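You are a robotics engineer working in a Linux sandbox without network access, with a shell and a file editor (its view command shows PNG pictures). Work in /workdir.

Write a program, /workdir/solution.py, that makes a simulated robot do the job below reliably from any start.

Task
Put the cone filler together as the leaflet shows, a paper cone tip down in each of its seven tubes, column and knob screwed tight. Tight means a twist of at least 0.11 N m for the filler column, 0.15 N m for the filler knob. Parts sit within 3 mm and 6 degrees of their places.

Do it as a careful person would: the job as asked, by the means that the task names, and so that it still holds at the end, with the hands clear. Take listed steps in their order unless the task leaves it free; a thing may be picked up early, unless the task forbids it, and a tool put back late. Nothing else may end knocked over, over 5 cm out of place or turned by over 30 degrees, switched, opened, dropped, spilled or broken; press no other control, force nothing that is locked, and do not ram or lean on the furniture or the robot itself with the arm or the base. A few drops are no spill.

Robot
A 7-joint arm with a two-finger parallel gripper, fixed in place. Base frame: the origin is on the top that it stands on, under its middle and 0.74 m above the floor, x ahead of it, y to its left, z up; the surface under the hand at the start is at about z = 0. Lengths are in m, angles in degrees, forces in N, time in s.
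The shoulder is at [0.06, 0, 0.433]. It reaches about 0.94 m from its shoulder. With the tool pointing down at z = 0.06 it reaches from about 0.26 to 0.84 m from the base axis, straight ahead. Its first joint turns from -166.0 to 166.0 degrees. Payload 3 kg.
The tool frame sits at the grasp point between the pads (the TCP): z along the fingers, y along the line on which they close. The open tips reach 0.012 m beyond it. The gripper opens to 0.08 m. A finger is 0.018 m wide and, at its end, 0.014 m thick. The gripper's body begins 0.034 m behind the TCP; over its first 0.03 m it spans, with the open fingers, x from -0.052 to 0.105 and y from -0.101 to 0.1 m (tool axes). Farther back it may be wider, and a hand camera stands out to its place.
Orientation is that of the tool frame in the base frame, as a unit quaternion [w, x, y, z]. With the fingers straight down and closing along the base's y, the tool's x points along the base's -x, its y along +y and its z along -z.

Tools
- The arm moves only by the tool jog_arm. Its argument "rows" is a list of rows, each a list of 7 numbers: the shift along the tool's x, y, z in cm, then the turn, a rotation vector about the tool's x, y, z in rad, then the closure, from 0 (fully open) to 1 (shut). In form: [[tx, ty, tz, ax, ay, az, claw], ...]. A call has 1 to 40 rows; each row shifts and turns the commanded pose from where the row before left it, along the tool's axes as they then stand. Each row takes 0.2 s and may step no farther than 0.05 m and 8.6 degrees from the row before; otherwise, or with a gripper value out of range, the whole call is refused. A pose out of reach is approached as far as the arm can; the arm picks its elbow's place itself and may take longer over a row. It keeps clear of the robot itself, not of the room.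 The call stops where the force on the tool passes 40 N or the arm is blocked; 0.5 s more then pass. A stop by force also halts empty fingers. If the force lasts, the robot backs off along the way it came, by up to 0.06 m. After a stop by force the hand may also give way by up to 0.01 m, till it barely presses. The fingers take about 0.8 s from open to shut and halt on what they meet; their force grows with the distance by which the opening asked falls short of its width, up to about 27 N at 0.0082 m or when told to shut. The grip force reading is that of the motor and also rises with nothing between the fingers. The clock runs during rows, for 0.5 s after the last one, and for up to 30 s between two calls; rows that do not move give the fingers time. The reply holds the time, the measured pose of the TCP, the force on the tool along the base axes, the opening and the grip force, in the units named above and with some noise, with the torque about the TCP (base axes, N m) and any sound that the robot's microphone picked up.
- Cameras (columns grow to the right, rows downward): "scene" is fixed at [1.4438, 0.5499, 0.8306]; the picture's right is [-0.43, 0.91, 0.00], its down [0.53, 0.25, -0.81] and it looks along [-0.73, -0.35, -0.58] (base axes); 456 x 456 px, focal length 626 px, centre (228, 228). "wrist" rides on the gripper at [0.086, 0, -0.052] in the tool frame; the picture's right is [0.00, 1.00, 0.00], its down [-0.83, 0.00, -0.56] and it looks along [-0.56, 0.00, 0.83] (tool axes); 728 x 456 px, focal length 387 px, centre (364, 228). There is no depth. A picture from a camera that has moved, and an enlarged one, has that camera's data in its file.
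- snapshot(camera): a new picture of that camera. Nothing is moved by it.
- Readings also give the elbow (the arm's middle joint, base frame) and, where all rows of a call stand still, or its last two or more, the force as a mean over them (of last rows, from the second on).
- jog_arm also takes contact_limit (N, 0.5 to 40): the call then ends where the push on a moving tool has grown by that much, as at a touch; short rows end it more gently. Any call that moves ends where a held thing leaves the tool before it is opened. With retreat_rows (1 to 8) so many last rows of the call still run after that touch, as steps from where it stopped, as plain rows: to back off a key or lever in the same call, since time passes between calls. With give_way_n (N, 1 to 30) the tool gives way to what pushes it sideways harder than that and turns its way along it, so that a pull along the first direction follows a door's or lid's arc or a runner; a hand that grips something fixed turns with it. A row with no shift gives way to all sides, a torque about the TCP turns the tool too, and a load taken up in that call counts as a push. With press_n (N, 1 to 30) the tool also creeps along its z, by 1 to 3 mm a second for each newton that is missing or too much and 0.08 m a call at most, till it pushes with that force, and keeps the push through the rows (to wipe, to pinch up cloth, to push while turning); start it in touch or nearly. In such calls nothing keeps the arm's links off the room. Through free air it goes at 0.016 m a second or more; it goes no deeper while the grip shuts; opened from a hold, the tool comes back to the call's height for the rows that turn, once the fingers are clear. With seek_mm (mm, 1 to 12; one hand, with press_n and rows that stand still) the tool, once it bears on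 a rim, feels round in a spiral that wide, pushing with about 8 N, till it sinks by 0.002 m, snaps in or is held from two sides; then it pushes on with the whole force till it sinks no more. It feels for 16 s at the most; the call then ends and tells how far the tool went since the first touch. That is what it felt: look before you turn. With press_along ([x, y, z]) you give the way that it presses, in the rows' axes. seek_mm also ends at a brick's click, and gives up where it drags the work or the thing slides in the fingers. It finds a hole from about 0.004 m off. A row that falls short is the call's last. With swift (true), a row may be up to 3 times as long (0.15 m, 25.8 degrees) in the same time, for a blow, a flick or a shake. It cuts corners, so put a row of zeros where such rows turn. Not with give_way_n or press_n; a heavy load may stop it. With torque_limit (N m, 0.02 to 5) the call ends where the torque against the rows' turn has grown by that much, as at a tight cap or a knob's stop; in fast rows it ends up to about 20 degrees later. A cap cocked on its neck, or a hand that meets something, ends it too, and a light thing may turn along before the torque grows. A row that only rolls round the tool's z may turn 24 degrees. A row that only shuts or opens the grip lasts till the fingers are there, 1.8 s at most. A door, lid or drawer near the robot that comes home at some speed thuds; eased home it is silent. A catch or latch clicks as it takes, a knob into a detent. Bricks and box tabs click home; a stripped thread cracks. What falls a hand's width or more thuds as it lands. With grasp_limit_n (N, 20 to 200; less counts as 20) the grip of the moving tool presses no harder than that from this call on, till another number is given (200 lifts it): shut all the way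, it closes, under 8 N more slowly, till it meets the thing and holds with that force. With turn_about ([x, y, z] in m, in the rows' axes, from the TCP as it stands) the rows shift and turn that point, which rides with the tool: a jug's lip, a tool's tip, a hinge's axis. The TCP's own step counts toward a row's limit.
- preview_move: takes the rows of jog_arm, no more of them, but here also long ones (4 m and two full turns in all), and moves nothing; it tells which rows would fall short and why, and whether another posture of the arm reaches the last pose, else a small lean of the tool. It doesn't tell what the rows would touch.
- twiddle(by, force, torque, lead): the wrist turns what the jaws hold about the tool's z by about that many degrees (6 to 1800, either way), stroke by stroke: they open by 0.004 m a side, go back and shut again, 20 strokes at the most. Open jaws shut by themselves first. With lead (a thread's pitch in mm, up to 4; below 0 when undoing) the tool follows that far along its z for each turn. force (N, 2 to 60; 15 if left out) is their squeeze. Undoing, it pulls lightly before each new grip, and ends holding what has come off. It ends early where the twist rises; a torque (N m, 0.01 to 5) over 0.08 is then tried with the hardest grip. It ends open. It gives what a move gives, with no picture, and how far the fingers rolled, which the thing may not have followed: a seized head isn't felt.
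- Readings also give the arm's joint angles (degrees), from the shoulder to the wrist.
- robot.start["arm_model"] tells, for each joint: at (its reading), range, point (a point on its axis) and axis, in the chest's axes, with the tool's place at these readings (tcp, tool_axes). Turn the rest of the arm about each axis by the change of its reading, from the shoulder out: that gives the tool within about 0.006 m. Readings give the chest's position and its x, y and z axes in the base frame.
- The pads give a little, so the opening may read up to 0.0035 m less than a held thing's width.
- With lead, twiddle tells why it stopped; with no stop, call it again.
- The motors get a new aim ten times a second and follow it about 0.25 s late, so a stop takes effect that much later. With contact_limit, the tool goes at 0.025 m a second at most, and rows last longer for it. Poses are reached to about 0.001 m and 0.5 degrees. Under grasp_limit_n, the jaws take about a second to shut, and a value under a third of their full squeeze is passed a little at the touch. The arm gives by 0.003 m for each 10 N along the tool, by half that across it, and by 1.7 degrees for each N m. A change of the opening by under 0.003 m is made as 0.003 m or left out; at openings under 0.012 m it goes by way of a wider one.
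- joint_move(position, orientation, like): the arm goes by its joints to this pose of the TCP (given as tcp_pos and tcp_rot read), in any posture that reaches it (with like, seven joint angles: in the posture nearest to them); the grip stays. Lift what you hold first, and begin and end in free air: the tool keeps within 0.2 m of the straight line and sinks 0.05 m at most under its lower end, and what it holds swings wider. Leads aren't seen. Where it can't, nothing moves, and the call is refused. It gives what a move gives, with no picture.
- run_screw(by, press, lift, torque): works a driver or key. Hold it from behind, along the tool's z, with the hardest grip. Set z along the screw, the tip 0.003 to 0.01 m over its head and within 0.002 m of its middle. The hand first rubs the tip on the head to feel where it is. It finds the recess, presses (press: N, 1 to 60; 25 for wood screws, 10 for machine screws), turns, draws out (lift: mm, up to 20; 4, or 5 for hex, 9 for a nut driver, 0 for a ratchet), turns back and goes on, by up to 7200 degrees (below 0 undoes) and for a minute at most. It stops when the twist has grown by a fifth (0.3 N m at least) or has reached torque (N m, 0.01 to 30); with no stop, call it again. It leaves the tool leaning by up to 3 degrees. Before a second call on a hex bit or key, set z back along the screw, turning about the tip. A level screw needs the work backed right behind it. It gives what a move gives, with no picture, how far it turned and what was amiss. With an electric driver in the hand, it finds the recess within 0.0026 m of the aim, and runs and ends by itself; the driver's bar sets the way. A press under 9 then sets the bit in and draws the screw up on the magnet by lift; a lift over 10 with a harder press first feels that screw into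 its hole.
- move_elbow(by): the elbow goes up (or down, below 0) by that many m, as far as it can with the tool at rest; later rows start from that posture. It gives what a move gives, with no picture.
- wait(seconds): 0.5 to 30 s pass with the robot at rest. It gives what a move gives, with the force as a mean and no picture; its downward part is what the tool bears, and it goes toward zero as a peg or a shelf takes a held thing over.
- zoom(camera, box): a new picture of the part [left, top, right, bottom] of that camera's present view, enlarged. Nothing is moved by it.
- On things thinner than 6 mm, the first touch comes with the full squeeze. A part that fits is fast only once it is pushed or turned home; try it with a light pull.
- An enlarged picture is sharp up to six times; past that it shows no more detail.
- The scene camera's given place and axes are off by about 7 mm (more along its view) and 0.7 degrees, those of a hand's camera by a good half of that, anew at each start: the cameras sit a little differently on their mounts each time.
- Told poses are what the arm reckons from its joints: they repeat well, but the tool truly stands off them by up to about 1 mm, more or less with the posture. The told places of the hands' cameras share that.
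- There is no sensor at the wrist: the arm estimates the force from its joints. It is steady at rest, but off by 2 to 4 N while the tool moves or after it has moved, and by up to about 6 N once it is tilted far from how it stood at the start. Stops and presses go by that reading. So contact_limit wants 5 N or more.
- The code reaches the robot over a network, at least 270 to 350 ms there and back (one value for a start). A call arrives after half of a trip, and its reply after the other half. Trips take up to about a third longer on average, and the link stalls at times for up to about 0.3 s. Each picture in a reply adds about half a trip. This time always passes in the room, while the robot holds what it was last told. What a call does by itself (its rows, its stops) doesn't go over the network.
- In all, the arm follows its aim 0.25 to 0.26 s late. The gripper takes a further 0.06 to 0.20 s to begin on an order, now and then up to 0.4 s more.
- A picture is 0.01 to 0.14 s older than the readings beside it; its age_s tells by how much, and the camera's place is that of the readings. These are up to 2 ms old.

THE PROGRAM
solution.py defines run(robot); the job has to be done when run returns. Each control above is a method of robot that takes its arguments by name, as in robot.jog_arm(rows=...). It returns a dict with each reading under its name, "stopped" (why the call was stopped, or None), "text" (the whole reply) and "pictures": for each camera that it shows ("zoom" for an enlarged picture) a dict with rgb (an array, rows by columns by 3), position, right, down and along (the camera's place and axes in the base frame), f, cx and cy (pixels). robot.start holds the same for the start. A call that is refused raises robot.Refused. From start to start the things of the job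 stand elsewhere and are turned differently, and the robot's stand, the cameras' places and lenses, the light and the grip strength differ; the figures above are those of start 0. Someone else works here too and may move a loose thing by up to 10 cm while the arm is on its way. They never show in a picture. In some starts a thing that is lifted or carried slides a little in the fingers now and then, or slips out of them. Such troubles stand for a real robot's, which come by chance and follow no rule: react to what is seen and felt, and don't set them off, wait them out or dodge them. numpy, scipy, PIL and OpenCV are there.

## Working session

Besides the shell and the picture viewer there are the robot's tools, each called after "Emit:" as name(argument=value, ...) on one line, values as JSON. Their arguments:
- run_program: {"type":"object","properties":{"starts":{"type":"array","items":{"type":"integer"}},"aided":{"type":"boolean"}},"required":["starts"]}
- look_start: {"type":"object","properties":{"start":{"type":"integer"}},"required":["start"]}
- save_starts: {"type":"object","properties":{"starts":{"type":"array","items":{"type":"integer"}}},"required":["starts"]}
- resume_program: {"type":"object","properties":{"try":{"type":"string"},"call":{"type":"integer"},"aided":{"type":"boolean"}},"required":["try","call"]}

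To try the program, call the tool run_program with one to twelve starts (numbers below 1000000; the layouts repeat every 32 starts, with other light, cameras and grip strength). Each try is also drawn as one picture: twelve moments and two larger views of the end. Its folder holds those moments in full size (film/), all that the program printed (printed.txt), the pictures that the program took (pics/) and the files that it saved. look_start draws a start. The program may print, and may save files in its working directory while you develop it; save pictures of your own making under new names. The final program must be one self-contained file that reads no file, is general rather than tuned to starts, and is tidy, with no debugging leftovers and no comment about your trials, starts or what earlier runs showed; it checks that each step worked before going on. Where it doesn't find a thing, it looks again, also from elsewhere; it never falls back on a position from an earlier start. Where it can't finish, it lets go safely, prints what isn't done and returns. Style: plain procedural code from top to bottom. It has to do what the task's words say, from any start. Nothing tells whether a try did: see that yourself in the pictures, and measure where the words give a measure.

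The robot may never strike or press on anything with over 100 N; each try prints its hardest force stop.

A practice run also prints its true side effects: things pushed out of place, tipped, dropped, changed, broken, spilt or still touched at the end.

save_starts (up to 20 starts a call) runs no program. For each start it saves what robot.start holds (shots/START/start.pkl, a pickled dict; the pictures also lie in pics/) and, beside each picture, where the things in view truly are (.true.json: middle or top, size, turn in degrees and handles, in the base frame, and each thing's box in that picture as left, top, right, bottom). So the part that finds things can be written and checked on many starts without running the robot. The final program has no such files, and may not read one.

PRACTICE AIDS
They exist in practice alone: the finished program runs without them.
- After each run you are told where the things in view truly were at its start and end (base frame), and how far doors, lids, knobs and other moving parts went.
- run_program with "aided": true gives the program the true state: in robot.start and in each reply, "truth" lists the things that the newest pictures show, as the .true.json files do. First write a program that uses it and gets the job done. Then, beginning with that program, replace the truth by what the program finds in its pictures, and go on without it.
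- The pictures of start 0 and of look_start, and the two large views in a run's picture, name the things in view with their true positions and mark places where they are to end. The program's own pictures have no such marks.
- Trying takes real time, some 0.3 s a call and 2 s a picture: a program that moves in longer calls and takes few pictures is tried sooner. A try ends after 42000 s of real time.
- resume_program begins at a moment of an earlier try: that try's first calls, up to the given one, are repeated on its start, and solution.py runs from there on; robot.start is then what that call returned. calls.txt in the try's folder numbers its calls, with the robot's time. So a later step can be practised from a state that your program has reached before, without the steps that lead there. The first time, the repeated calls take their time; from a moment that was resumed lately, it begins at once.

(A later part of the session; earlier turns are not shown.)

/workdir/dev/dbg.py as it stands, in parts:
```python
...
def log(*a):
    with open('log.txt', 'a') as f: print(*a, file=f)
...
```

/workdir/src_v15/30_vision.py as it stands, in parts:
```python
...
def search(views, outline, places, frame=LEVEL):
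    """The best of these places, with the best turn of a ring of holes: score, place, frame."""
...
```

```bash
cd /workdir && grep -v "^way\|look" runs/085_start231/log.txt | cut -c1-220 | head -60; grep -l "filler column" shots/*/pics/*.true.json | wc -l;  grep -l "filler knob" shots/*/pics/*.true.json | wc -l; cat runs/085_start231/calls.txt | tail -12
```

```text
  #78 wait t237 [541.4, 12.6, 169.2, 47.5, 0.4] q [-8, 19, 8, 140, -8, 22, -40] F [-0.1, -0.1, -1.6] M [0.21, -0.07, -0.07] w 0.0222 0.1 NOT 
  #79 jog_ t238 [539.6, 12.9, 119.4, 47.6, 0.3] q [-6, 27, 5, 138, -10, 15, -38] F [-0.1, -0.5, -0.9] M [0.18, -0.07, 0.05] w 0.0222 0.1  
  #80 jog_ t240 [540.1, 13.4, 121.7, 78.0, 0.1] q [-13, 27, 11, 138, -19, 16, -62] F [-0.6, -1.3, -0.5] M [0.28, -0.1, 0.08] w 0.0222 0.0  
  #81 jog_ t242 [540.3, 12.4, 122.3, -252.5, 0.2] q [-19, 28, 16, 138, -27, 17, -86] F [-0.3, -0.7, -0.7] M [0.39, -0.04, -0.07] w 0.0222 0.0  
  #82 jog_ t243 [540.6, 13.3, 119.9, -252.4, 0.2] q [-19, 28, 16, 137, -28, 17, -86] F [0.3, -1.5, 0.3] M [0.44, 0.0, 0.01] w 0.0222 0.1  
TW start {'base': -2.0, 'disc': -16.0}
  TEXT twiddle mean force: [0.37, -1.4, -0.93] | fingers rolled: 0.0 | strokes: 2 | stopped: the twist at the wrist rose to the torque asked for
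  #84 twid t256 [541.1, 13.3, 120.0, -254.3, 0.2] q [-19, 28, 16, 137, -27, 17, -84] F [0.3, -1.4, -0.9] M [0.23, 0.07, -0.02] w 0.0222 0.0 NOT the twist at the wrist rose to the torque asked for
TW by 6 T 0.030 rolled 0.0 strokes 2 STOP dt 13 {'base': -2.0, 'disc': -16.0}
  TEXT twiddle mean force: [-0.23, -0.21, 0.57] | fingers rolled: 0.0 | strokes: 2 | stopped: the twist at the wrist rose to the torque asked for
  #86 twid t269 [541.1, 13.2, 119.9, -259.3, 0.1] q [-18, 28, 15, 137, -26, 17, -80] F [-0.1, -0.1, 0.6] M [0.11, 0.03, 0.07] w 0.0222 0.1 NOT the twist at the wrist rose to the torque asked for
TW by 6 T 0.060 rolled 0.0 strokes 2 STOP dt 13 {'base': -2.0, 'disc': -16.0}
  TEXT twiddle mean force: [0.36, -0.41, -0.05] | fingers rolled: 0.0 | strokes: 2 | stopped: the twist at the wrist rose to the torque asked for
  #88 twid t282 [541.0, 13.2, 119.8, -264.7, 0.0] q [-17, 28, 14, 138, -24, 16, -76] F [0.4, -0.5, 0.0] M [0.2, 0.03, 0.06] w 0.0222 0.0 NOT the twist at the wrist rose to the torque asked for
TW by 6 T 0.090 rolled 0.0 strokes 2 STOP dt 13 {'base': -2.0, 'disc': -16.0}
  TEXT twiddle mean force: [0.25, -1.71, -0.82] | fingers rolled: 0.0 | strokes: 2 | stopped: the twist at the wrist rose to the torque asked for
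  #90 twid t295 [541.0, 13.0, 119.7, 89.7, -0.0] q [-16, 28, 13, 138, -23, 16, -71] F [0.2, -1.6, -0.8] M [0.29, -0.11, 0.06] w 0.0222 0.2 NOT the twist at the wrist rose to the torque asked for
TW by 6 T 0.120 rolled 0.0 strokes 2 STOP dt 14 {'base': -2.0, 'disc': -16.0}
  TEXT twiddle mean force: [0.62, -0.35, -0.34] | fingers rolled: 0.0 | strokes: 2 | stopped: the twist at the wrist rose to the torque asked for
  #92 twid t308 [541.0, 13.1, 119.5, 84.7, -0.0] q [-15, 28, 12, 138, -22, 16, -67] F [0.5, -0.4, -0.3] M [0.21, -0.03, 0.15] w 0.0222 0.1 NOT the twist at the wrist rose to the torque asked for
TW by 6 T 0.150 rolled 0.0 strokes 2 STOP dt 13 {'base': -2.0, 'disc': -16.0}
  TEXT twiddle mean force: [-0.13, -0.54, -0.98] | fingers rolled: 0.0 | strokes: 2 | stopped: the twist at the wrist rose to the torque asked for
  #94 twid t321 [540.9, 12.6, 119.4, 79.0, -0.0] q [-14, 28, 12, 138, -20, 16, -63] F [-0.1, -0.5, -1.0] M [0.23, -0.09, -0.04] w 0.0222 0.1 NOT the twist at the wrist rose to the torque asked for
TW by 6 T 0.180 rolled 0.0 strokes 2 STOP dt 13 {'base': -2.0, 'disc': -16.0}
  #96 jog_ t323 [540.7, 12.6, 121.6, -266.4, 0.0] q [-17, 28, 14, 138, -24, 17, -74] F [-0.3, -0.5, -1.4] M [0.14, -0.12, 0.04] w 0.0222 0.0  
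  #97 jog_ t324 [540.9, 12.7, 121.7, -252.5, 0.2] q [-20, 28, 17, 137, -28, 17, -86] F [-0.6, -1.2, -0.7] M [0.32, -0.09, 0.03] w 0.0222 0.0  
  #98 jog_ t325 [540.8, 12.8, 119.5, -252.4, 0.2] q [-20, 29, 17, 137, -28, 17, -85] F [-0.1, -0.7, -0.2] M [0.3, -0.02, 0.06] w 0.0222 0.1  
  TEXT twiddle mean force: [0.37, -0.45, -2.09] | fingers rolled: 100.0 | strokes: 2
  #99 twid t334 [540.7, 13.3, 119.5, 7.7, -0.1] q [0, 27, 1, 139, -2, 14, -5] F [0.2, -0.6, -2.0] M [0.21, 0.07, -0.15] w 0.0224 0.0 NOT 
TW by 100 T 0.300 rolled 100.0 strokes 2 - dt 9 {'base': -2.0, 'disc': -16.0}
  #101 jog_ t337 [540.8, 12.8, 121.7, 57.7, 0.3] q [-11, 27, 10, 138, -17, 16, -44] F [-1.2, -1.2, 0.3] M [0.2, -0.23, -0.04] w 0.0224 0.0  
  #102 jog_ t339 [541.2, 12.7, 121.3, -252.6, 0.0] q [-22, 29, 19, 137, -30, 18, -84] F [-0.1, -1.5, 0.4] M [0.25, -0.16, 0.07] w 0.0224 0.1  
  #103 jog_ t340 [541.3, 12.6, 119.5, -252.6, 0.0] q [-22, 29, 18, 137, -31, 18, -84] F [-0.5, -1.4, 0.8] M [0.2, -0.22, 0.15] w 0.0224 0.0  
  TEXT twiddle mean force: [-0.31, -1.99, 0.63] | fingers rolled: 1.0 | strokes: 2 | stopped: the twist at the wrist rose to the torque asked for
  #104 twid t353 [541.1, 12.9, 119.4, -254.7, -0.1] q [-22, 29, 18, 137, -30, 18, -82] F [-0.3, -2.1, 0.6] M [0.3, -0.12, 0.07] w 0.0222 0.1 NOT the twist at the wrist rose to the torque asked for
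TW by 12 T 0.120 rolled 1.0 strokes 2 STOP dt 13 {'base': -2.0, 'disc': -16.0}
  #106 jog_ t354 [541.2, 12.9, 122.1, -253.4, -0.2] q [-22, 29, 19, 137, -30, 18, -83] F [-0.3, -0.9, -0.1] M [0.14, -0.03, 0.08] w 0.0222 0.1  
  #107 jog_ t355 [541.2, 13.1, 122.0, -252.4, -0.2] q [-22, 29, 19, 137, -30, 18, -84] F [-0.7, -1.2, -0.7] M [0.22, -0.04, 0.08] w 0.0222 0.0  
  #108 jog_ t356 [541.1, 12.8, 119.9, -252.4, -0.2] q [-22, 29, 19, 137, -31, 18, -84] F [-0.3, -0.9, -0.6] M [0.2, 0.0, 0.09] w 0.0222 0.1  
  TEXT twiddle mean force: [0.55, -0.69, 0.38] | fingers rolled: 1.0 | strokes: 2 | stopped: the twist at the wrist rose to the torque asked for
  #109 twid t368 [541.0, 13.2, 119.8, -256.0, -0.2] q [-21, 29, 18, 137, -30, 17, -81] F [0.6, -0.7, 0.4] M [0.19, -0.02, 0.0] w 0.0222 0.1 NOT the twist at the wrist rose to the torque asked for
TW by 12 T 0.150 rolled 1.0 strokes 2 STOP dt 12 {'base': -2.0, 'disc': -16.0}
  #111 jog_ t370 [541.1, 13.0, 121.3, -254.1, -0.1] q [-22, 29, 19, 137, -30, 18, -83] F [-0.3, -0.7, -1.5] M [0.31, -0.1, -0.06] w 0.0222 0.0  
  #112 jog_ t371 [541.3, 13.0, 121.3, -252.6, -0.1] q [-22, 29, 19, 137, -30, 18, -84] F [-0.1, -0.3, -1.0] M [0.25, -0.03, -0.07] w 0.0222 0.1  
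  #113 jog_ t372 [541.2, 12.8, 119.8, -252.6, -0.1] q [-22, 29, 19, 137, -30, 18, -84] F [0.0, 0.5, -0.8] M [0.15, -0.09, -0.04] w 0.0222 0.2  
  TEXT twiddle mean force: [0.71, -0.35, -0.15] | fingers rolled: 1.0 | strokes: 2 | stopped: the twist at the wrist rose to the torque asked for
  #114 twid t384 [541.1, 13.6, 119.7, -257.2, -0.2] q [-21, 29, 18, 137, -29, 17, -80] F [0.7, -0.3, -0.1] M [0.18, 0.01, -0.01] w 0.0222 0.0 NOT the twist at the wrist rose to the torque asked for
TW by 12 T 0.170 rolled 1.0 strokes 2 STOP dt 12 {'base': -2.0, 'disc': -16.0}
  #116 jog_ t386 [540.8, 12.5, 121.5, -255.0, -0.2] q [-22, 29, 18, 137, -30, 18, -82] F [-0.1, -0.9, -1.1] M [0.26, -0.06, -0.03] w 0.0222 0.1  
  #117 jog_ t387 [541.2, 12.8, 121.9, -252.8, -0.1] q [-22, 29, 19, 137, -30, 18, -84] F [-0.3, -2.2, -0.6] M [0.36, -0.07, -0.04] w 0.0222 0.2  
  #118 jog_ t388 [541.2, 12.9, 120.0, -252.8, -0.1] q [-22, 29, 19, 137, -31, 18, -84] F [-0.8, -1.2, -0.1] M [0.25, -0.1, -0.01] w 0.0222 0.0  
  TEXT twiddle mean force: [-0.31, -0.66, 0.18] | fingers rolled: 1.0 | strokes: 2 | stopped: the twist at the wrist rose to the torque asked for
  #119 twid t400 [541.0, 13.4, 120.0, -257.7, -0.2] q [-21, 29, 18, 137, -29, 17, -80] F [-0.4, -0.7, 0.2] M [0.3, -0.03, 0.19] w 0.0222 0.0 NOT the twist at the wrist rose to the torque asked for
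TW by 12 T 0.190 rolled 1.0 strokes 2 STOP dt 12 {'base': -2.0, 'disc': -16.0}
2
0
109 368.3 s twiddle
110 368.6 s zoom
111 369.7 s jog_arm
112 370.7 s jog_arm
113 371.7 s jog_arm
114 384.1 s twiddle
115 384.4 s zoom
116 385.6 s jog_arm
117 386.6 s jog_arm
118 387.6 s jog_arm
119 400.1 s twiddle
120 400.4 s zoom
```

```bash
cd /workdir && cat > dev/tw2.py <<'E'
import glob,re,sys
rows=[]
for f in sorted(glob.glob('/workdir/runs/0[4-8]*/log.txt')):
    step=None; tw=[]; foot=None; F=0
    for l in open(f):
        if l.startswith('STEP'): step=l.split()[1]; tw=[]
        if step!='knob': continue
        if l.startswith('FOOT'): foot=eval(l[4:])
        m=re.search(r' w 0\.030\d* ([\d.]+)',l)
        if m: F=float(m[1])
        m=re.search(r'fingers rolled: ([\d.]+) \| strokes: (\d+)(.*)',l)
        if m: tw.append(float(m[1]))
        if l.startswith('SEATED knob') or l.startswith('TROUBLE'):
            if tw: rows.append((int(sum(tw)),len(tw),foot and foot[2],int(F),f.split('/')[3][:3]+'_'+f.split('/')[3][9:]))
            tw=[]
print('; '.join(' '.join(map(str,r)) for r in sorted(rows)))
E
python3 dev/tw2.py
```

```text
2055 3 150.4 0 044_34; 2055 3 150.6 45 081_245; 2068 3 150.5 24 042_14; 2069 3 149.7 35 041_1; 2069 3 149.9 23 077_221; 2069 3 150.0 25 077_216; 2069 3 150.1 22 057_41; 2069 3 150.1 29 077_213; 2069 3 150.1 31 043_37; 2069 3 150.1 34 041_9; 2069 3 150.1 35 043_39; 2069 3 150.2 38 081_230; 2069 3 150.3 28 042_12; 2069 3 150.3 33 071_83; 2069 3 150.3 38 081_227; 2069 3 150.4 29 072_130; 2069 3 150.4 30 057_37; 2069 3 150.4 34 056_168; 2069 3 150.4 34 061_107; 2069 3 150.4 40 057_106; 2069 3 150.5 33 056_139; 2069 3 150.5 41 076_40; 2069 3 150.5 42 072_135; 2069 3 150.5 43 041_11; 2069 3 150.6 28 056_110; 2069 3 150.6 30 072_133; 2069 3 150.6 32 057_47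; 2069 3 150.6 39 062_21; 2069 3 150.6 39 081_229; 2069 3 150.7 33 057_168; 2069 3 150.8 22 044_41; 2069 3 150.8 28 042_13; 2069 3 150.8 40 081_241; 2069 3 150.9 20 042_36; 2069 3 151.1 21 081_228; 2069 3 151.1 22 081_252; 2069 3 151.1 30 077_218; 2069 3 151.2 27 041_38; 2069 3 151.3 37 062_20; 2069 3 151.5 19 041_10; 2069 3 151.6 22 056_174; 2069 3 151.6 41 071_113; 2069 3 152.0 35 072_128; 2070 3 149.8 35 072_134; 2070 3 150.3 29 081_251; 2070 3 150.3 32 072_132; 2070 3 150.5 44 061_98; 2075 3 150.1 32 061_102; 2075 3 150.6 32 057_70; 2075 3 150.7 24 061_108; 2075 3 151.2 31 057_99; 2079 3 150.2 35 043_35; 2079 3 150.4 33 057_164; 2079 3 151.2 33 056_164; 2080 3 149.4 20 077_222; 2080 3 149.7 29 072_129; 2080 3 150.1 40 060_141; 2080 3 150.1 40 075_40; 2080 3 150.3 23 077_214; 2080 3 150.4 34 057_139; 2080 3 150.7 25 081_226; 2080 3 150.9 27 041_34; 2080 3 151.0 37 072_131; 2080 3 151.4 41 075_31; 2080 3 152.0 35 075_26; 2080 3 152.1 38 056_143; 2081 3 150.3 38 071_104; 2094 3 150.4 29 081_231; 2094 3 150.9 31 043_44; 2095 3 150.1 42 077_223; 2095 3 150.2 23 062_17; 2095 3 150.2 28 056_129; 2095 3 150.3 34 075_49; 2095 3 150.3 37 081_225; 2095 3 150.6 39 057_143; 2095 3 150.7 23 071_81; 2095 3 150.8 39 056_141; 2095 3 151.7 41 077_212; 2095 3 152.4 28 062_18; 2101 3 150.8 33 056_70; 2101 3 151.1 32 043_47; 2102 3 150.7 34 077_217; 2105 3 150.8 21 040_6; 2105 3 151.0 27 062_16; 2106 3 150.2 0 057_34; 2106 3 150.2 31 081_224; 2121 3 151.9 33 056_46; 2146 3 151.5 42 044_33; 2157 3 151.7 41 056_106
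```

```bash
cd /workdir && cat src/80_place.py && cat src/90_run.py
```

```text
# ---------------------------------------------------------------- putting in

# The twist that the screws are given, and the least that they then have to stand.
TWIST = {'column': (0.16, 0.125), 'knob': (0.22, 0.17)}
LEAD = 0.00125


def holding(job, foot, heading):
    """The tool's pose that has the held part upright with its foot at a place."""
    axes = tool_axes([0, 0, 0, heading, lean_in_hand(job['held']['turn'])])
    axes = turn(np.cross(axes @ job['held']['turn'][:, 2], UP)) @ axes
    return foot - axes @ job['held']['offset'], axes


def lined_up(job, frame):
    """The headings at which the held part's holes lie over those of a frame."""
    axes = holding(job, np.zeros(3), 0)[1]
    return bearing(frame[:, 0]) - bearing(axes @ job['held']['turn'][:, 0]) + np.arange(7) * PITCH


def carry(job, seat, frame, failed):
    """Brings the held part upright over a seat, by choice not at a heading that has failed; returns the hand's heading."""
    part, height = job['held'], RELEASE[job['held']['kind']][0]
    place = flat(seat) + UP * holding(job, UP * height, 0)[0][2]
    options = seat_stances(job, part, place, lean_in_hand(part['turn']), None if frame is None else lined_up(job, frame))
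    options.sort(key=lambda option: option[0] + 5 * sum(abs(wrap(option[1][3] - other)) < 20 for other in failed))
    log('ends', [(round(float(c), 1), s[3:].round().tolist()) for c, s in options[:3]])
    for _, stance in options[:4]:
        if travel(job, stance_of(*holding(job, flat(seat) + UP * OVER_FILLER, stance[3])), depth=OVER_FILLER - height):
            return stance[3]
    raise Trouble(f"the {part['kind']} could not be brought to the filler")


def steer(job, foot, heading, step=0.003):
    """Takes the held part's foot to a place, aiming off by as much as the arm lags sideways."""
    lag = flat(held_pose(job, job['aim'])[0] - held_pose(job)[0])
    return move(job, *holding(job, foot + lag, heading), step=step, contact_limit=6)


def lower(job, foot, heading, step=0.003):
    """Lowers the held part until its foot is at a place or it meets something twice; tells whether it got there."""
    if not steer(job, foot, heading, step):
        rise(job, 0.002)
        steer(job, foot, heading, step)
    log('lowered', mm(held_pose(job)[0] - foot))
    return held_pose(job)[0][2] < foot[2] + 0.002


def feel_in(job):
    """Feels round with the held part for the hole under it."""
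    take_readings(job, job['robot'].jog_arm(rows=[[0] * 6 + [job['claw']]] * 3, press_n=7, seek_mm=4,
                                            press_along=(job['axes'].T @ -UP).tolist()))


def sink(job, foot, heading, step=0.003):
    """Lowers the held part into a hole, and feels for it if it meets the rim; tells whether it went in."""
    arrived = lower(job, foot, heading, step)
    if arrived or job['held']['kind'] == 'cone':
        return arrived
    feel_in(job)
    reached = held_pose(job)[0]
    log('FELT', mm(reached - foot))
    return reached[2] < foot[2] + 0.002 or lower(job, flat(reached) + UP * foot[2], heading, step)


def find_mouth(job, view, kind, seat):
    """Where this view puts the way in to a seat, and the seat itself. If that is hidden, the filler's rims are checked."""
    base, lean = job['base'], lean_in_hand(job['held']['turn'])
    if kind in WIDE or lean < -35 or (kind == 'cone' and lean > 45):
        outline = np.vstack([OUTLINE['base'][:40], lifted(OUTLINE['disc'][:40], SEAT['disc'])][:1 + is_set(job, 'disc')])
        shown = inside(view, trace(view, outline, base['place'][None], LEVEL)[0]).mean()
        score = search([shrink(view, seat, 0.001)], outline, grid(base['place'], 0.002, 0.0005))[0]
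        score *= 0.6 / np.clip(shown, 0.01, 0.6)
        log('filler seen', round(shown, 2), round(score, 2))
        if shown > 0.1 and score < 0.3:
            raise Trouble('the filler is not where it was')
        return flat(seat), flat(seat)
    mark = {'column': 'base', 'tube': 'disc', 'cone': 'tube', 'knob': 'dish'}[kind]
    guess = flat(seat if kind == 'cone' else base['place']) + UP * SEAT[mark]
    score, place, frame = locate([view], OUTLINE[mark], guess, 0.005, 0.0007)
    log('mouth', mark, round(score, 2), mm(place - guess), round(wrap(bearing(frame[:, 0]) - bearing(base['frame'][:, 0]), PITCH), 1))
    if score < (0.25 if mark == 'disc' else 0.45):
        raise Trouble('the filler is not where it was')
    seat = flat(seat + place - guess)
    mouths = flat(place) + HOLES @ frame.T
    return mouths[gap(mouths, seat).argmin()] if kind == 'tube' else seat, seat


def set_on_thread(job, axis, heading):
    """Lowers the held column or knob onto its stud and starts its thread; tells whether it went on.

    The thread pulls the part true with a jerk as it takes, so the hand is centred first.
    """
    kind = job['held']['kind']
    lower(job, axis + UP * SEAT[kind], heading, 0.002)
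    if kind == 'knob' or held_pose(job)[0][2] > RELEASE[kind][0] + 0.0025:
        feel_in(job)
    foot = held_pose(job)[0]
    log('FOOT', mm(foot - axis))
    if not -0.005 < foot[2] - RELEASE[kind][0] < 0.0025 or (kind == 'column' and gap(foot, axis) > 0.002):
        return False
    for _ in range(3):
        steer(job, foot if kind == 'knob' else axis + UP * foot[2], heading)
    log('settled', mm(held_pose(job)[0] - axis))
    down = job['axes'].T @ -UP
    rows = [[*(down * 0.004), *(down * 0.07), job['claw']]] * 20
    take_readings(job, job['robot'].jog_arm(rows=np.array(rows).tolist(), turn_about=job['held']['offset'].tolist()))
    return True


def set_in(job, mouth, seat, heading):
    """Lowers the held part through a mouth to where it is let go; tells whether it got there."""
    kind = job['held']['kind']
    for height in (0.008, 0.003):
        steer(job, mouth + UP * (MOUTH[kind] + height), heading, 0.01)
    if kind in SCREWED:
        return set_on_thread(job, mouth, heading)
    if not sink(job, mouth + UP * (MOUTH[kind] - 0.01), heading):
        return False
    if kind == 'tube':
        lower(job, seat + UP * (BASE_TOP + 0.005), heading, 0.005)
    return sink(job, (seat if kind in SLIM else flat(held_pose(job)[0])) + UP * RELEASE[kind][0], heading, 0.004)


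def put_in(job, seat):
    """Brings the held part to its seat and sets it in; returns the hand's heading."""
    part, kind = job['held'], job['held']['kind']
    frame, failed = job['base']['frame'] if kind in WIDE else None, []
    for _ in range(4):
        offset, heading = part['offset'], carry(job, seat, frame, failed)
        for height in {'column': (0.08, 0.047), 'tube': (0.14, 0.08), 'cone': (0.135,)}.get(kind, (OVER_FILLER,)):
            if height < OVER_FILLER and not lower(job, flat(seat) + UP * height, heading, 0.01):
                part['knocked'] = True
                rise(job, 0.02)
            view = check_hold(job)
            if part['knocked']:
                raise Trouble(f'the {kind} has turned in the fingers')
            mouth, seat = find_mouth(job, view, kind, seat)
            if np.linalg.norm(part['offset'] - offset) > 0.004:
                break
        else:
            if frame is not None:
                heading += min(wrap(lined_up(job, frame) - heading), key=abs)
            if set_in(job, mouth, seat, heading):
                return heading
            log('NOT IN')
            failed.append(heading)
            part['knocked'] = True
            rise(job, MOUTH[kind] + 0.015 - held_pose(job)[0][2])
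    raise Trouble(f'the {kind} would not go in')


def let_go(job, state, opening):
    part = job['held']
    part['place'], part['frame'] = held_pose(job)
    part['state'], job['held'] = state, None
    set_jaws(job, opening)
    return part


def stands_twist(job, twist):
    """Takes hold and turns on; tells whether the twist rose that high."""
    opening = job['reply']['gripper_width']
    set_jaws(job, 0)
    reply = job['robot'].jog_arm(rows=[[0, 0, 0, 0, 0, 0.035, 1]] * 25, torque_limit=twist)
    take_readings(job, reply)
    set_jaws(job, opening)
    return 'torque' in str(reply['stopped']) or 'twist' in str(reply['stopped'])


def unwind(job, place, heading):
    """Turns the open hand back, against the sense of screwing in, and brings it down to a place."""
    now = stance_of(*job['aim'])[3]
    for share in (0.5, 1.0):
        move(job, place + UP * 0.002, tool_axes([0, 0, 0, now + share * ((heading - now + 60) % 360 - 60), 0]))
    move(job, place, contact_limit=8)


def screw_down(job, part, heading):
    """Turns a part that stands on its thread until the twist rises, or the fingers slip round it, and proves it tight."""
    kind, foot = part['kind'], part['place'].copy()
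    wanted, least = TWIST[kind]
    unwind(job, foot + UP * GRIP[kind][0], heading)
    for _ in range(7):
        to_go = (foot[2] - SEAT[kind]) / LEAD * 360
        reply = job['robot'].twiddle(by=float(np.clip(to_go + 200, 450, 900)), force=60, torque=wanted, lead=LEAD * 1000)
        take_readings(job, reply)
        job['claw'] = 1 - reply['gripper_width'] / 0.08
        foot[2] = max(SEAT[kind], foot[2] - reply['fingers rolled'] / 360 * LEAD)
        unwind(job, foot + UP * GRIP[kind][0], heading)
        if (reply['stopped'] or to_go <= 0) and stands_twist(job, least):
            job['tight'].add(kind)
            return
    raise Trouble(f'the {kind} did not come tight')


def check_seat(job, part, seat):
    """Draws the hand up and looks whether the part sits in its seat."""
    kind = part['kind']
    rise(job, 0.05 if kind in SLIM else 0.07)
    view = look(job, seat + UP * BULK[kind][-1][1] * 0.9, ENLARGE[kind])
    outline = OUTLINE[kind][:28] if kind == 'cone' else OUTLINE[kind]
    score, place, frame = locate([view], outline, seat, 0.005, 0.0003 if kind == 'cone' else 0.002)
    log('SEATED', kind, round(score, 2), mm(place - seat), round(wrap(bearing(frame[:, 0]) - bearing(job['base']['frame'][:, 0]), PITCH), 1))
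    if score < IN_PLACE[kind] - 0.07 or gap(place, seat) > 0.005 or abs(place - seat)[2] > 0.004:
        lose(job, part, 'does not seem to sit right')
    part['place'] = seat
    if kind == 'column':
        _, place, frame = locate([look(job)], OUTLINE['base'], job['base']['place'], 0.005)
        log('base', round(_, 2), mm(place - job['base']['place']), round(wrap(bearing(frame[:, 0]) - bearing(job['base']['frame'][:, 0]), PITCH), 1))
        job['base'].update(place=place, frame=frame)


# ---------------------------------------------------------------- the job

# Setbacks in a row, with no step gained, after which the job is given up.
PATIENCE = 6


def fit_part(job, kind, hole):
    seat = seat_of(job, kind, hole)
    if job['held'] and job['held']['kind'] != kind:
        set_down(job)
    if not job['held']:
        fetch(job, kind, seat)
    job['tight'].discard(kind)
    heading = put_in(job, seat)
    part = let_go(job, 'set', RELEASE[kind][1])
    part['hole'] = hole
    if kind in SCREWED:
        screw_down(job, part, heading)
    check_seat(job, part, seat)


def retighten(job, part):
    """Goes back to a column or knob that is on its thread but not tight."""
    kind, seat = part['kind'], seat_of(job, part['kind'], None)
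    set_jaws(job, RELEASE[kind][1])
    for _, stance in seat_stances(job, part, part['place'] + UP * GRIP[kind][0], 0)[:4]:
        if travel(job, raised(stance, 0.06)):
            screw_down(job, part, stance[3])
            check_seat(job, part, seat)
            return
    raise Trouble(f'the {kind} is out of reach')


def assemble(job):
    """Does, in order, those steps that are still open. Tubes and cones are looked over before the dish hides them."""
    if not job['held'] and job['stalled'] < 2:
        make_room(job)
    for k, (kind, hole) in enumerate(STEPS):
        if kind == 'dish' and not job['covered']:
            review_filler(job, job['base']['place'])
            job['covered'] = all(is_set(job, *step) for step in STEPS[:k])
            if not job['covered']:
                raise Trouble('a tube or a cone is missing from the filler')
        if not is_set(job, kind, hole):
            fit_part(job, kind, hole)
        elif kind in SCREWED and kind not in job['tight']:
            retighten(job, part_in(job, kind))


def recover(job):
    """Readies the hand to look round. A part stays in it, unless it is wide or was in it at the last setback too."""
    held = job['held']
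    if not held:
        set_jaws(job, max(0.024, job['reply']['gripper_width']))
    elif held['kind'] in WIDE or held is job['kept']:
        set_down(job)
    job['kept'] = job['held']


def withdraw(job):
    """Lets go of what is still in the hand, as low as it can, and takes the hand clear."""
    if job['held']:
        with contextlib.suppress(Trouble):
            set_down(job)
    if job['held']:
        job['held'] = None
        move(job, flat(job['aim'][0]) + UP * 0.02, step=0.01, contact_limit=6)
    set_jaws(job, max(0.03, job['reply']['gripper_width']))
    for stance in way_up(stance_of(*job['aim']), 0.3)[1:]:
        move(job, stance[:3])


def open_steps(job):
    return [kind if hole is None else f'{kind} {hole + 1}' for kind, hole in STEPS
            if not is_set(job, kind, hole) or (kind in SCREWED and kind not in job['tight'])]


def run(robot):
    job = {'robot': robot, 'claw': 0.0, 'mount': np.zeros(6), 'fixed': robot_stand(), 'spots': [], 'barred': [],
           'base': None, 'parts': [], 'racks': {'cone': [], 'tube': []}, 'held': None, 'kept': None, 'tight': set(),
           'covered': False, 'setbacks': 0, 'stalled': 0}
    take_readings(job, robot.start)
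    fewest = len(STEPS)
    while open_steps(job) and job['stalled'] < PATIENCE:
        try:
            recover(job)
            survey(job)
            assemble(job)
        except (Trouble, robot.Refused, ValueError) as trouble:
            print(f'Setback: {trouble}')
            job['setbacks'] += 1
        job['stalled'] = 1 if len(open_steps(job)) < fewest else job['stalled'] + 1
        fewest = min(fewest, len(open_steps(job)))
    withdraw(job)
    print('Not done: ' + ', '.join(open_steps(job)) if open_steps(job) else 'The cone filler is put together.')
```

```bash
cd /workdir && cat src/10_head.py src/40_arm.py && cat dev/mk.py dev/final.py dev/ed.py
```

```text
"""Puts the cone filler together: column, guide disc, tubes, cones, dish, knob."""
import contextlib
import itertools

import cv2
import numpy as np
from scipy import ndimage
from scipy.optimize import least_squares, minimize
from scipy.spatial.transform import Rotation

UP = np.array([0.0, 0.0, 1.0])
LEVEL = np.eye(3)


class Trouble(Exception):
    """A step did not work out."""


def unit(v):
    return v / np.maximum(np.linalg.norm(v, axis=-1, keepdims=True), 1e-12)


def turn(vector):
    return Rotation.from_rotvec(vector).as_matrix()


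def spin(degrees):
    return turn(UP * np.radians(degrees))


def flat(v):
    return np.asarray(v) * [1, 1, 0]


def gap(a, b):
    """Distance as seen from above."""
    return np.linalg.norm(flat(np.asarray(a) - b), axis=-1)


def bearing(v):
    return np.degrees(np.arctan2(v[1], v[0]))


def wrap(degrees, period=360.0):
    return (degrees + period / 2) % period - period / 2


# ---------------------------------------------------------------- the arm
# A stance is [x, y, z, heading, lean]: the hand camera faces the heading, and a lean turns the
# hand about the jaws' line so that the camera rises.

SHOULDER = np.array([0.06, 0.0, 0.433])
UPPER_ARM, ELBOW, FOREARM, WRIST, HAND = 0.316, 0.0825, 0.384, 0.088, 0.207
JOINT_RANGE = np.array([[-164, 164], [-99, 99], [-164, 164], [6, 174], [-164, 164], [-33, 179], [-209, 119]])
CAMERA_PLACE = np.array([0.086, 0.0, -0.052])
CAMERA_AXES = turn([0, np.radians(-34.25), 0]) @ spin(90)


def tip(degrees):
    return turn([0, np.radians(degrees), 0])


def tool_axes(stance):
    return spin(stance[3]) @ tip(180 + stance[4])


def stance_of(place, axes):
    return np.array([*place, bearing(axes[:, 1]) - 90, np.degrees(np.arctan2(axes[2, 0], -axes[2, 2]))])


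def forward(q):
    """The tool's place and axes at these joint angles."""
    upper = spin(q[0]) @ tip(q[1]) @ spin(q[2])
    fore = upper @ tip(q[3])
    hand = fore @ spin(q[4]) @ tip(q[5])
    place = SHOULDER + upper @ [ELBOW, 0, UPPER_ARM] + fore @ [-ELBOW, 0, FOREARM] + hand @ [-WRIST, 0, HAND]
    return place, hand @ spin(q[6])


def postures(stance):
    """The joint angles that reach a stance, and how awkward each set of them is."""
    def dot(a, b):
        return (a * b).sum(-1)

    def angle(axis, a, b):
        return np.arctan2(dot(axis, np.cross(a, b)), dot(a, b))

    x, y, z = tool_axes(stance).T
    q7, bend, side = (a.ravel() for a in np.meshgrid(np.radians(np.arange(-204, 115, 3)), [-1, 1], [-1, 1]))
    offset = np.outer(np.sin(q7), y) - np.outer(np.cos(q7), x)
    wrist = stance[:3] - HAND * z - WRIST * offset - SHOULDER
    first, second = np.hypot(UPPER_ARM, ELBOW), np.hypot(FOREARM, ELBOW)
    with np.errstate(invalid='ignore'):
        q4 = np.arccos((dot(wrist, wrist) - first ** 2 - second ** 2) / (2 * first * second))
        q4 += np.arctan2(ELBOW, UPPER_ARM) + np.arctan2(ELBOW, FOREARM)
        along = UPPER_ARM * np.cos(q4) + ELBOW * np.sin(q4) + FOREARM
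        q6 = np.arctan2(dot(wrist, offset), wrist @ z) + bend * np.arccos(along / np.hypot(wrist @ z, dot(wrist, offset)))
        fore = np.outer(np.cos(q6), z) + np.sin(q6)[:, None] * offset
        hinge = unit(np.cross(wrist, fore))
        upper = np.cos(q4)[:, None] * fore - np.sin(q4)[:, None] * np.cross(hinge, fore)
        q1 = np.arctan2(side * upper[:, 1], side * upper[:, 0])
        q3 = angle(upper, np.c_[-np.sin(q1), np.cos(q1), 0 * q1], hinge)
        q5 = angle(fore, hinge, np.cross(offset, z))
        q = np.degrees(np.c_[q1, side * np.arccos(upper[:, 2]), q3, q4, q5, q6, q7])
    room = np.minimum(q - JOINT_RANGE[:, 0], JOINT_RANGE[:, 1] - q)
    fine = (room > 1.5).all(1) & (gap(wrist, 0) > 0.15) & (upper[:, 2] > 0.02)
    strain = ((hinge[:, 2] / 0.5) ** 2 + (q[:, 2] / 90) ** 2 + (q[:, 4] / 55) ** 2 + np.exp(-room / 4).sum(1) * 3
              + np.exp((34 - q[:, 3]) / 6) + np.exp((q[:, 3] - 167) / 2.5) + np.exp((0.17 - gap(wrist, 0)) / 0.015))
    return q[fine], strain[fine]


def least_strain(stance):
    return postures(stance)[1].min(initial=np.inf)


def raised(stance, height):
    return stance + [0, 0, height, 0, 0]


def descents(stance, depth):
    """The postures at a stance, and how awkwardly the arm sinks by a depth from each if it moves its joints least."""
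    q, cost = postures(stance)
    now, count = q, round(depth / 0.02)
    for sunk in np.linspace(0, depth, count + 1)[1:]:
        after, strain = postures(raised(stance, -sunk))
        if len(after):
            jumps = (((after[:, None] - now) / 15) ** 2).sum(2)
            now, cost = after[jumps.argmin(0)], cost + jumps.min(0) + strain[jumps.argmin(0)] / count
    return q, cost


def route(stances, start, depth):
    """The smoothest run of postures through stances, fit to sink on from the last: its cost, and the joint angles."""
    layers = [(np.array([start], float), np.zeros(1)), *map(postures, stances[1:-1]), descents(stances[-1], depth)]
    if not all(len(q) for q, _ in layers):
        return np.inf, None
    cost, links = layers[0][1], []
    for (before, _), (after, strain) in zip(layers, layers[1:]):
        total = cost + (((after[:, None] - before) / 20) ** 2).sum(2)
        links.append(total.argmin(1))
        cost = total.min(1) + (strain + (after[:, 2] / 45) ** 2) * (3 if after is layers[-1][0] else 0.3)
    chosen = [cost.argmin()]
    for link in links[::-1]:
        chosen.append(link[chosen[-1]])
    return cost.min(), np.array([q[k] for (q, _), k in zip(layers, chosen[::-1])])


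def between(a, b):
    count = max(1, int(np.ceil(max(np.linalg.norm((b - a)[:3]) / 0.04, abs(b - a)[3:].max() / 15))))
    return list(np.linspace(a, b, count + 1)[1:])


def way_up(stance, height):
    """Stances that lead straight up, and toward easier reach only where the arm needs it."""
    path = [np.array(stance, float)]
    while path[-1][2] < height - 0.005:
        step = path[-1].copy()
        step[2] = min(height, step[2] + 0.03)
        outward = flat(step[:3] - SHOULDER)
        allowed = max(4, least_strain(path[-1]) - 0.5)
        for _ in range(8):
            if least_strain(step) <= allowed:
                break
            step[:3] += 0.01 * unit(outward) * np.sign(0.5 - np.linalg.norm(outward))
        path.append(step)
    return path
import sys, glob, pickle, zlib, base64
s = ''.join(open(f).read() for f in sorted(glob.glob('/workdir/src/[0-9]*.py'))) + open('/workdir/dev/dbg.py').read() + (open('/workdir/dev/y1.py').read() if sys.argv[1] != 'y1' else '')
if len(sys.argv) > 2:
    f = glob.glob(f'/workdir/runs/{sys.argv[2]}*/mark_{sys.argv[3]}.pkl')[0]; b = open(f, 'rb').read()
    print(f, 'call', pickle.loads(b)[1]); s += '_STATE = %r\n' % base64.b64encode(zlib.compress(b))
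open('/workdir/solution.py', 'w').write(s + open(f'/workdir/dev/{sys.argv[1]}.py').read())
import glob, ast, re, collections
s = ''.join(open(f).read() for f in sorted(glob.glob('/workdir/src/[0-9]*.py')))
s = ''.join(l for l in s.splitlines(True) if not l.lstrip().startswith('log('))
assert not re.search(r'\b(log|mm)\(', s)
tree = ast.parse(s)
loads = collections.Counter(n.id for n in ast.walk(tree) if isinstance(n, ast.Name) and isinstance(n.ctx, ast.Load))
for n in tree.body:
    names = [n.name] if isinstance(n, (ast.FunctionDef, ast.ClassDef)) else [a.asname or a.name for a in n.names] if isinstance(n, (ast.Import, ast.ImportFrom)) else [m.id for m in ast.walk(n) if isinstance(m, ast.Name) and isinstance(m.ctx, ast.Store)]
    for name in names:
        if not loads[name] and name != 'run': print('unused', name)
    if isinstance(n, ast.FunctionDef):
        used = {m.id for m in ast.walk(n) if isinstance(m, ast.Name) and isinstance(m.ctx, ast.Load)}
        for name in {m.id for m in ast.walk(n) if isinstance(m, ast.Name) and isinstance(m.ctx, ast.Store)} | {a.arg for f in ast.walk(n) if isinstance(f, ast.FunctionDef) for a in f.args.args}:
            if name not in used and name != '_': print('unused in', n.name, name)
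import builtins
defined = {m.id for m in ast.walk(tree) if isinstance(m, ast.Name) and isinstance(m.ctx, ast.Store)} | {m.arg for m in ast.walk(tree) if isinstance(m, ast.arg)} | {m.name for m in ast.walk(tree) if isinstance(m, (ast.FunctionDef, ast.ClassDef, ast.ExceptHandler))} | {a.asname or a.name for m in ast.walk(tree) if isinstance(m, (ast.Import, ast.ImportFrom)) for a in m.names} | set(dir(builtins))
print('undefined', set(loads) - defined)
print('lines', s.count('\n'), 'long', [(k + 1, len(l)) for k, l in enumerate(s.splitlines()) if len(l) > 130])
open('/workdir/solution.py', 'w').write(s)
def sub(f, a, b):
    f = '/workdir/src/' + f
    s = open(f).read(); assert s.count(a) == 1, (f, a, s.count(a)); open(f, 'w').write(s.replace(a, b))
def cut(f, a, b, new):
    """replace from the text a up to (not including) the text b"""
    f = '/workdir/src/' + f
    s = open(f).read(); i = s.index(a); j = s.index(b, i + 1) if b else len(s)
    open(f, 'w').write(s[:i] + new + s[j:])
```

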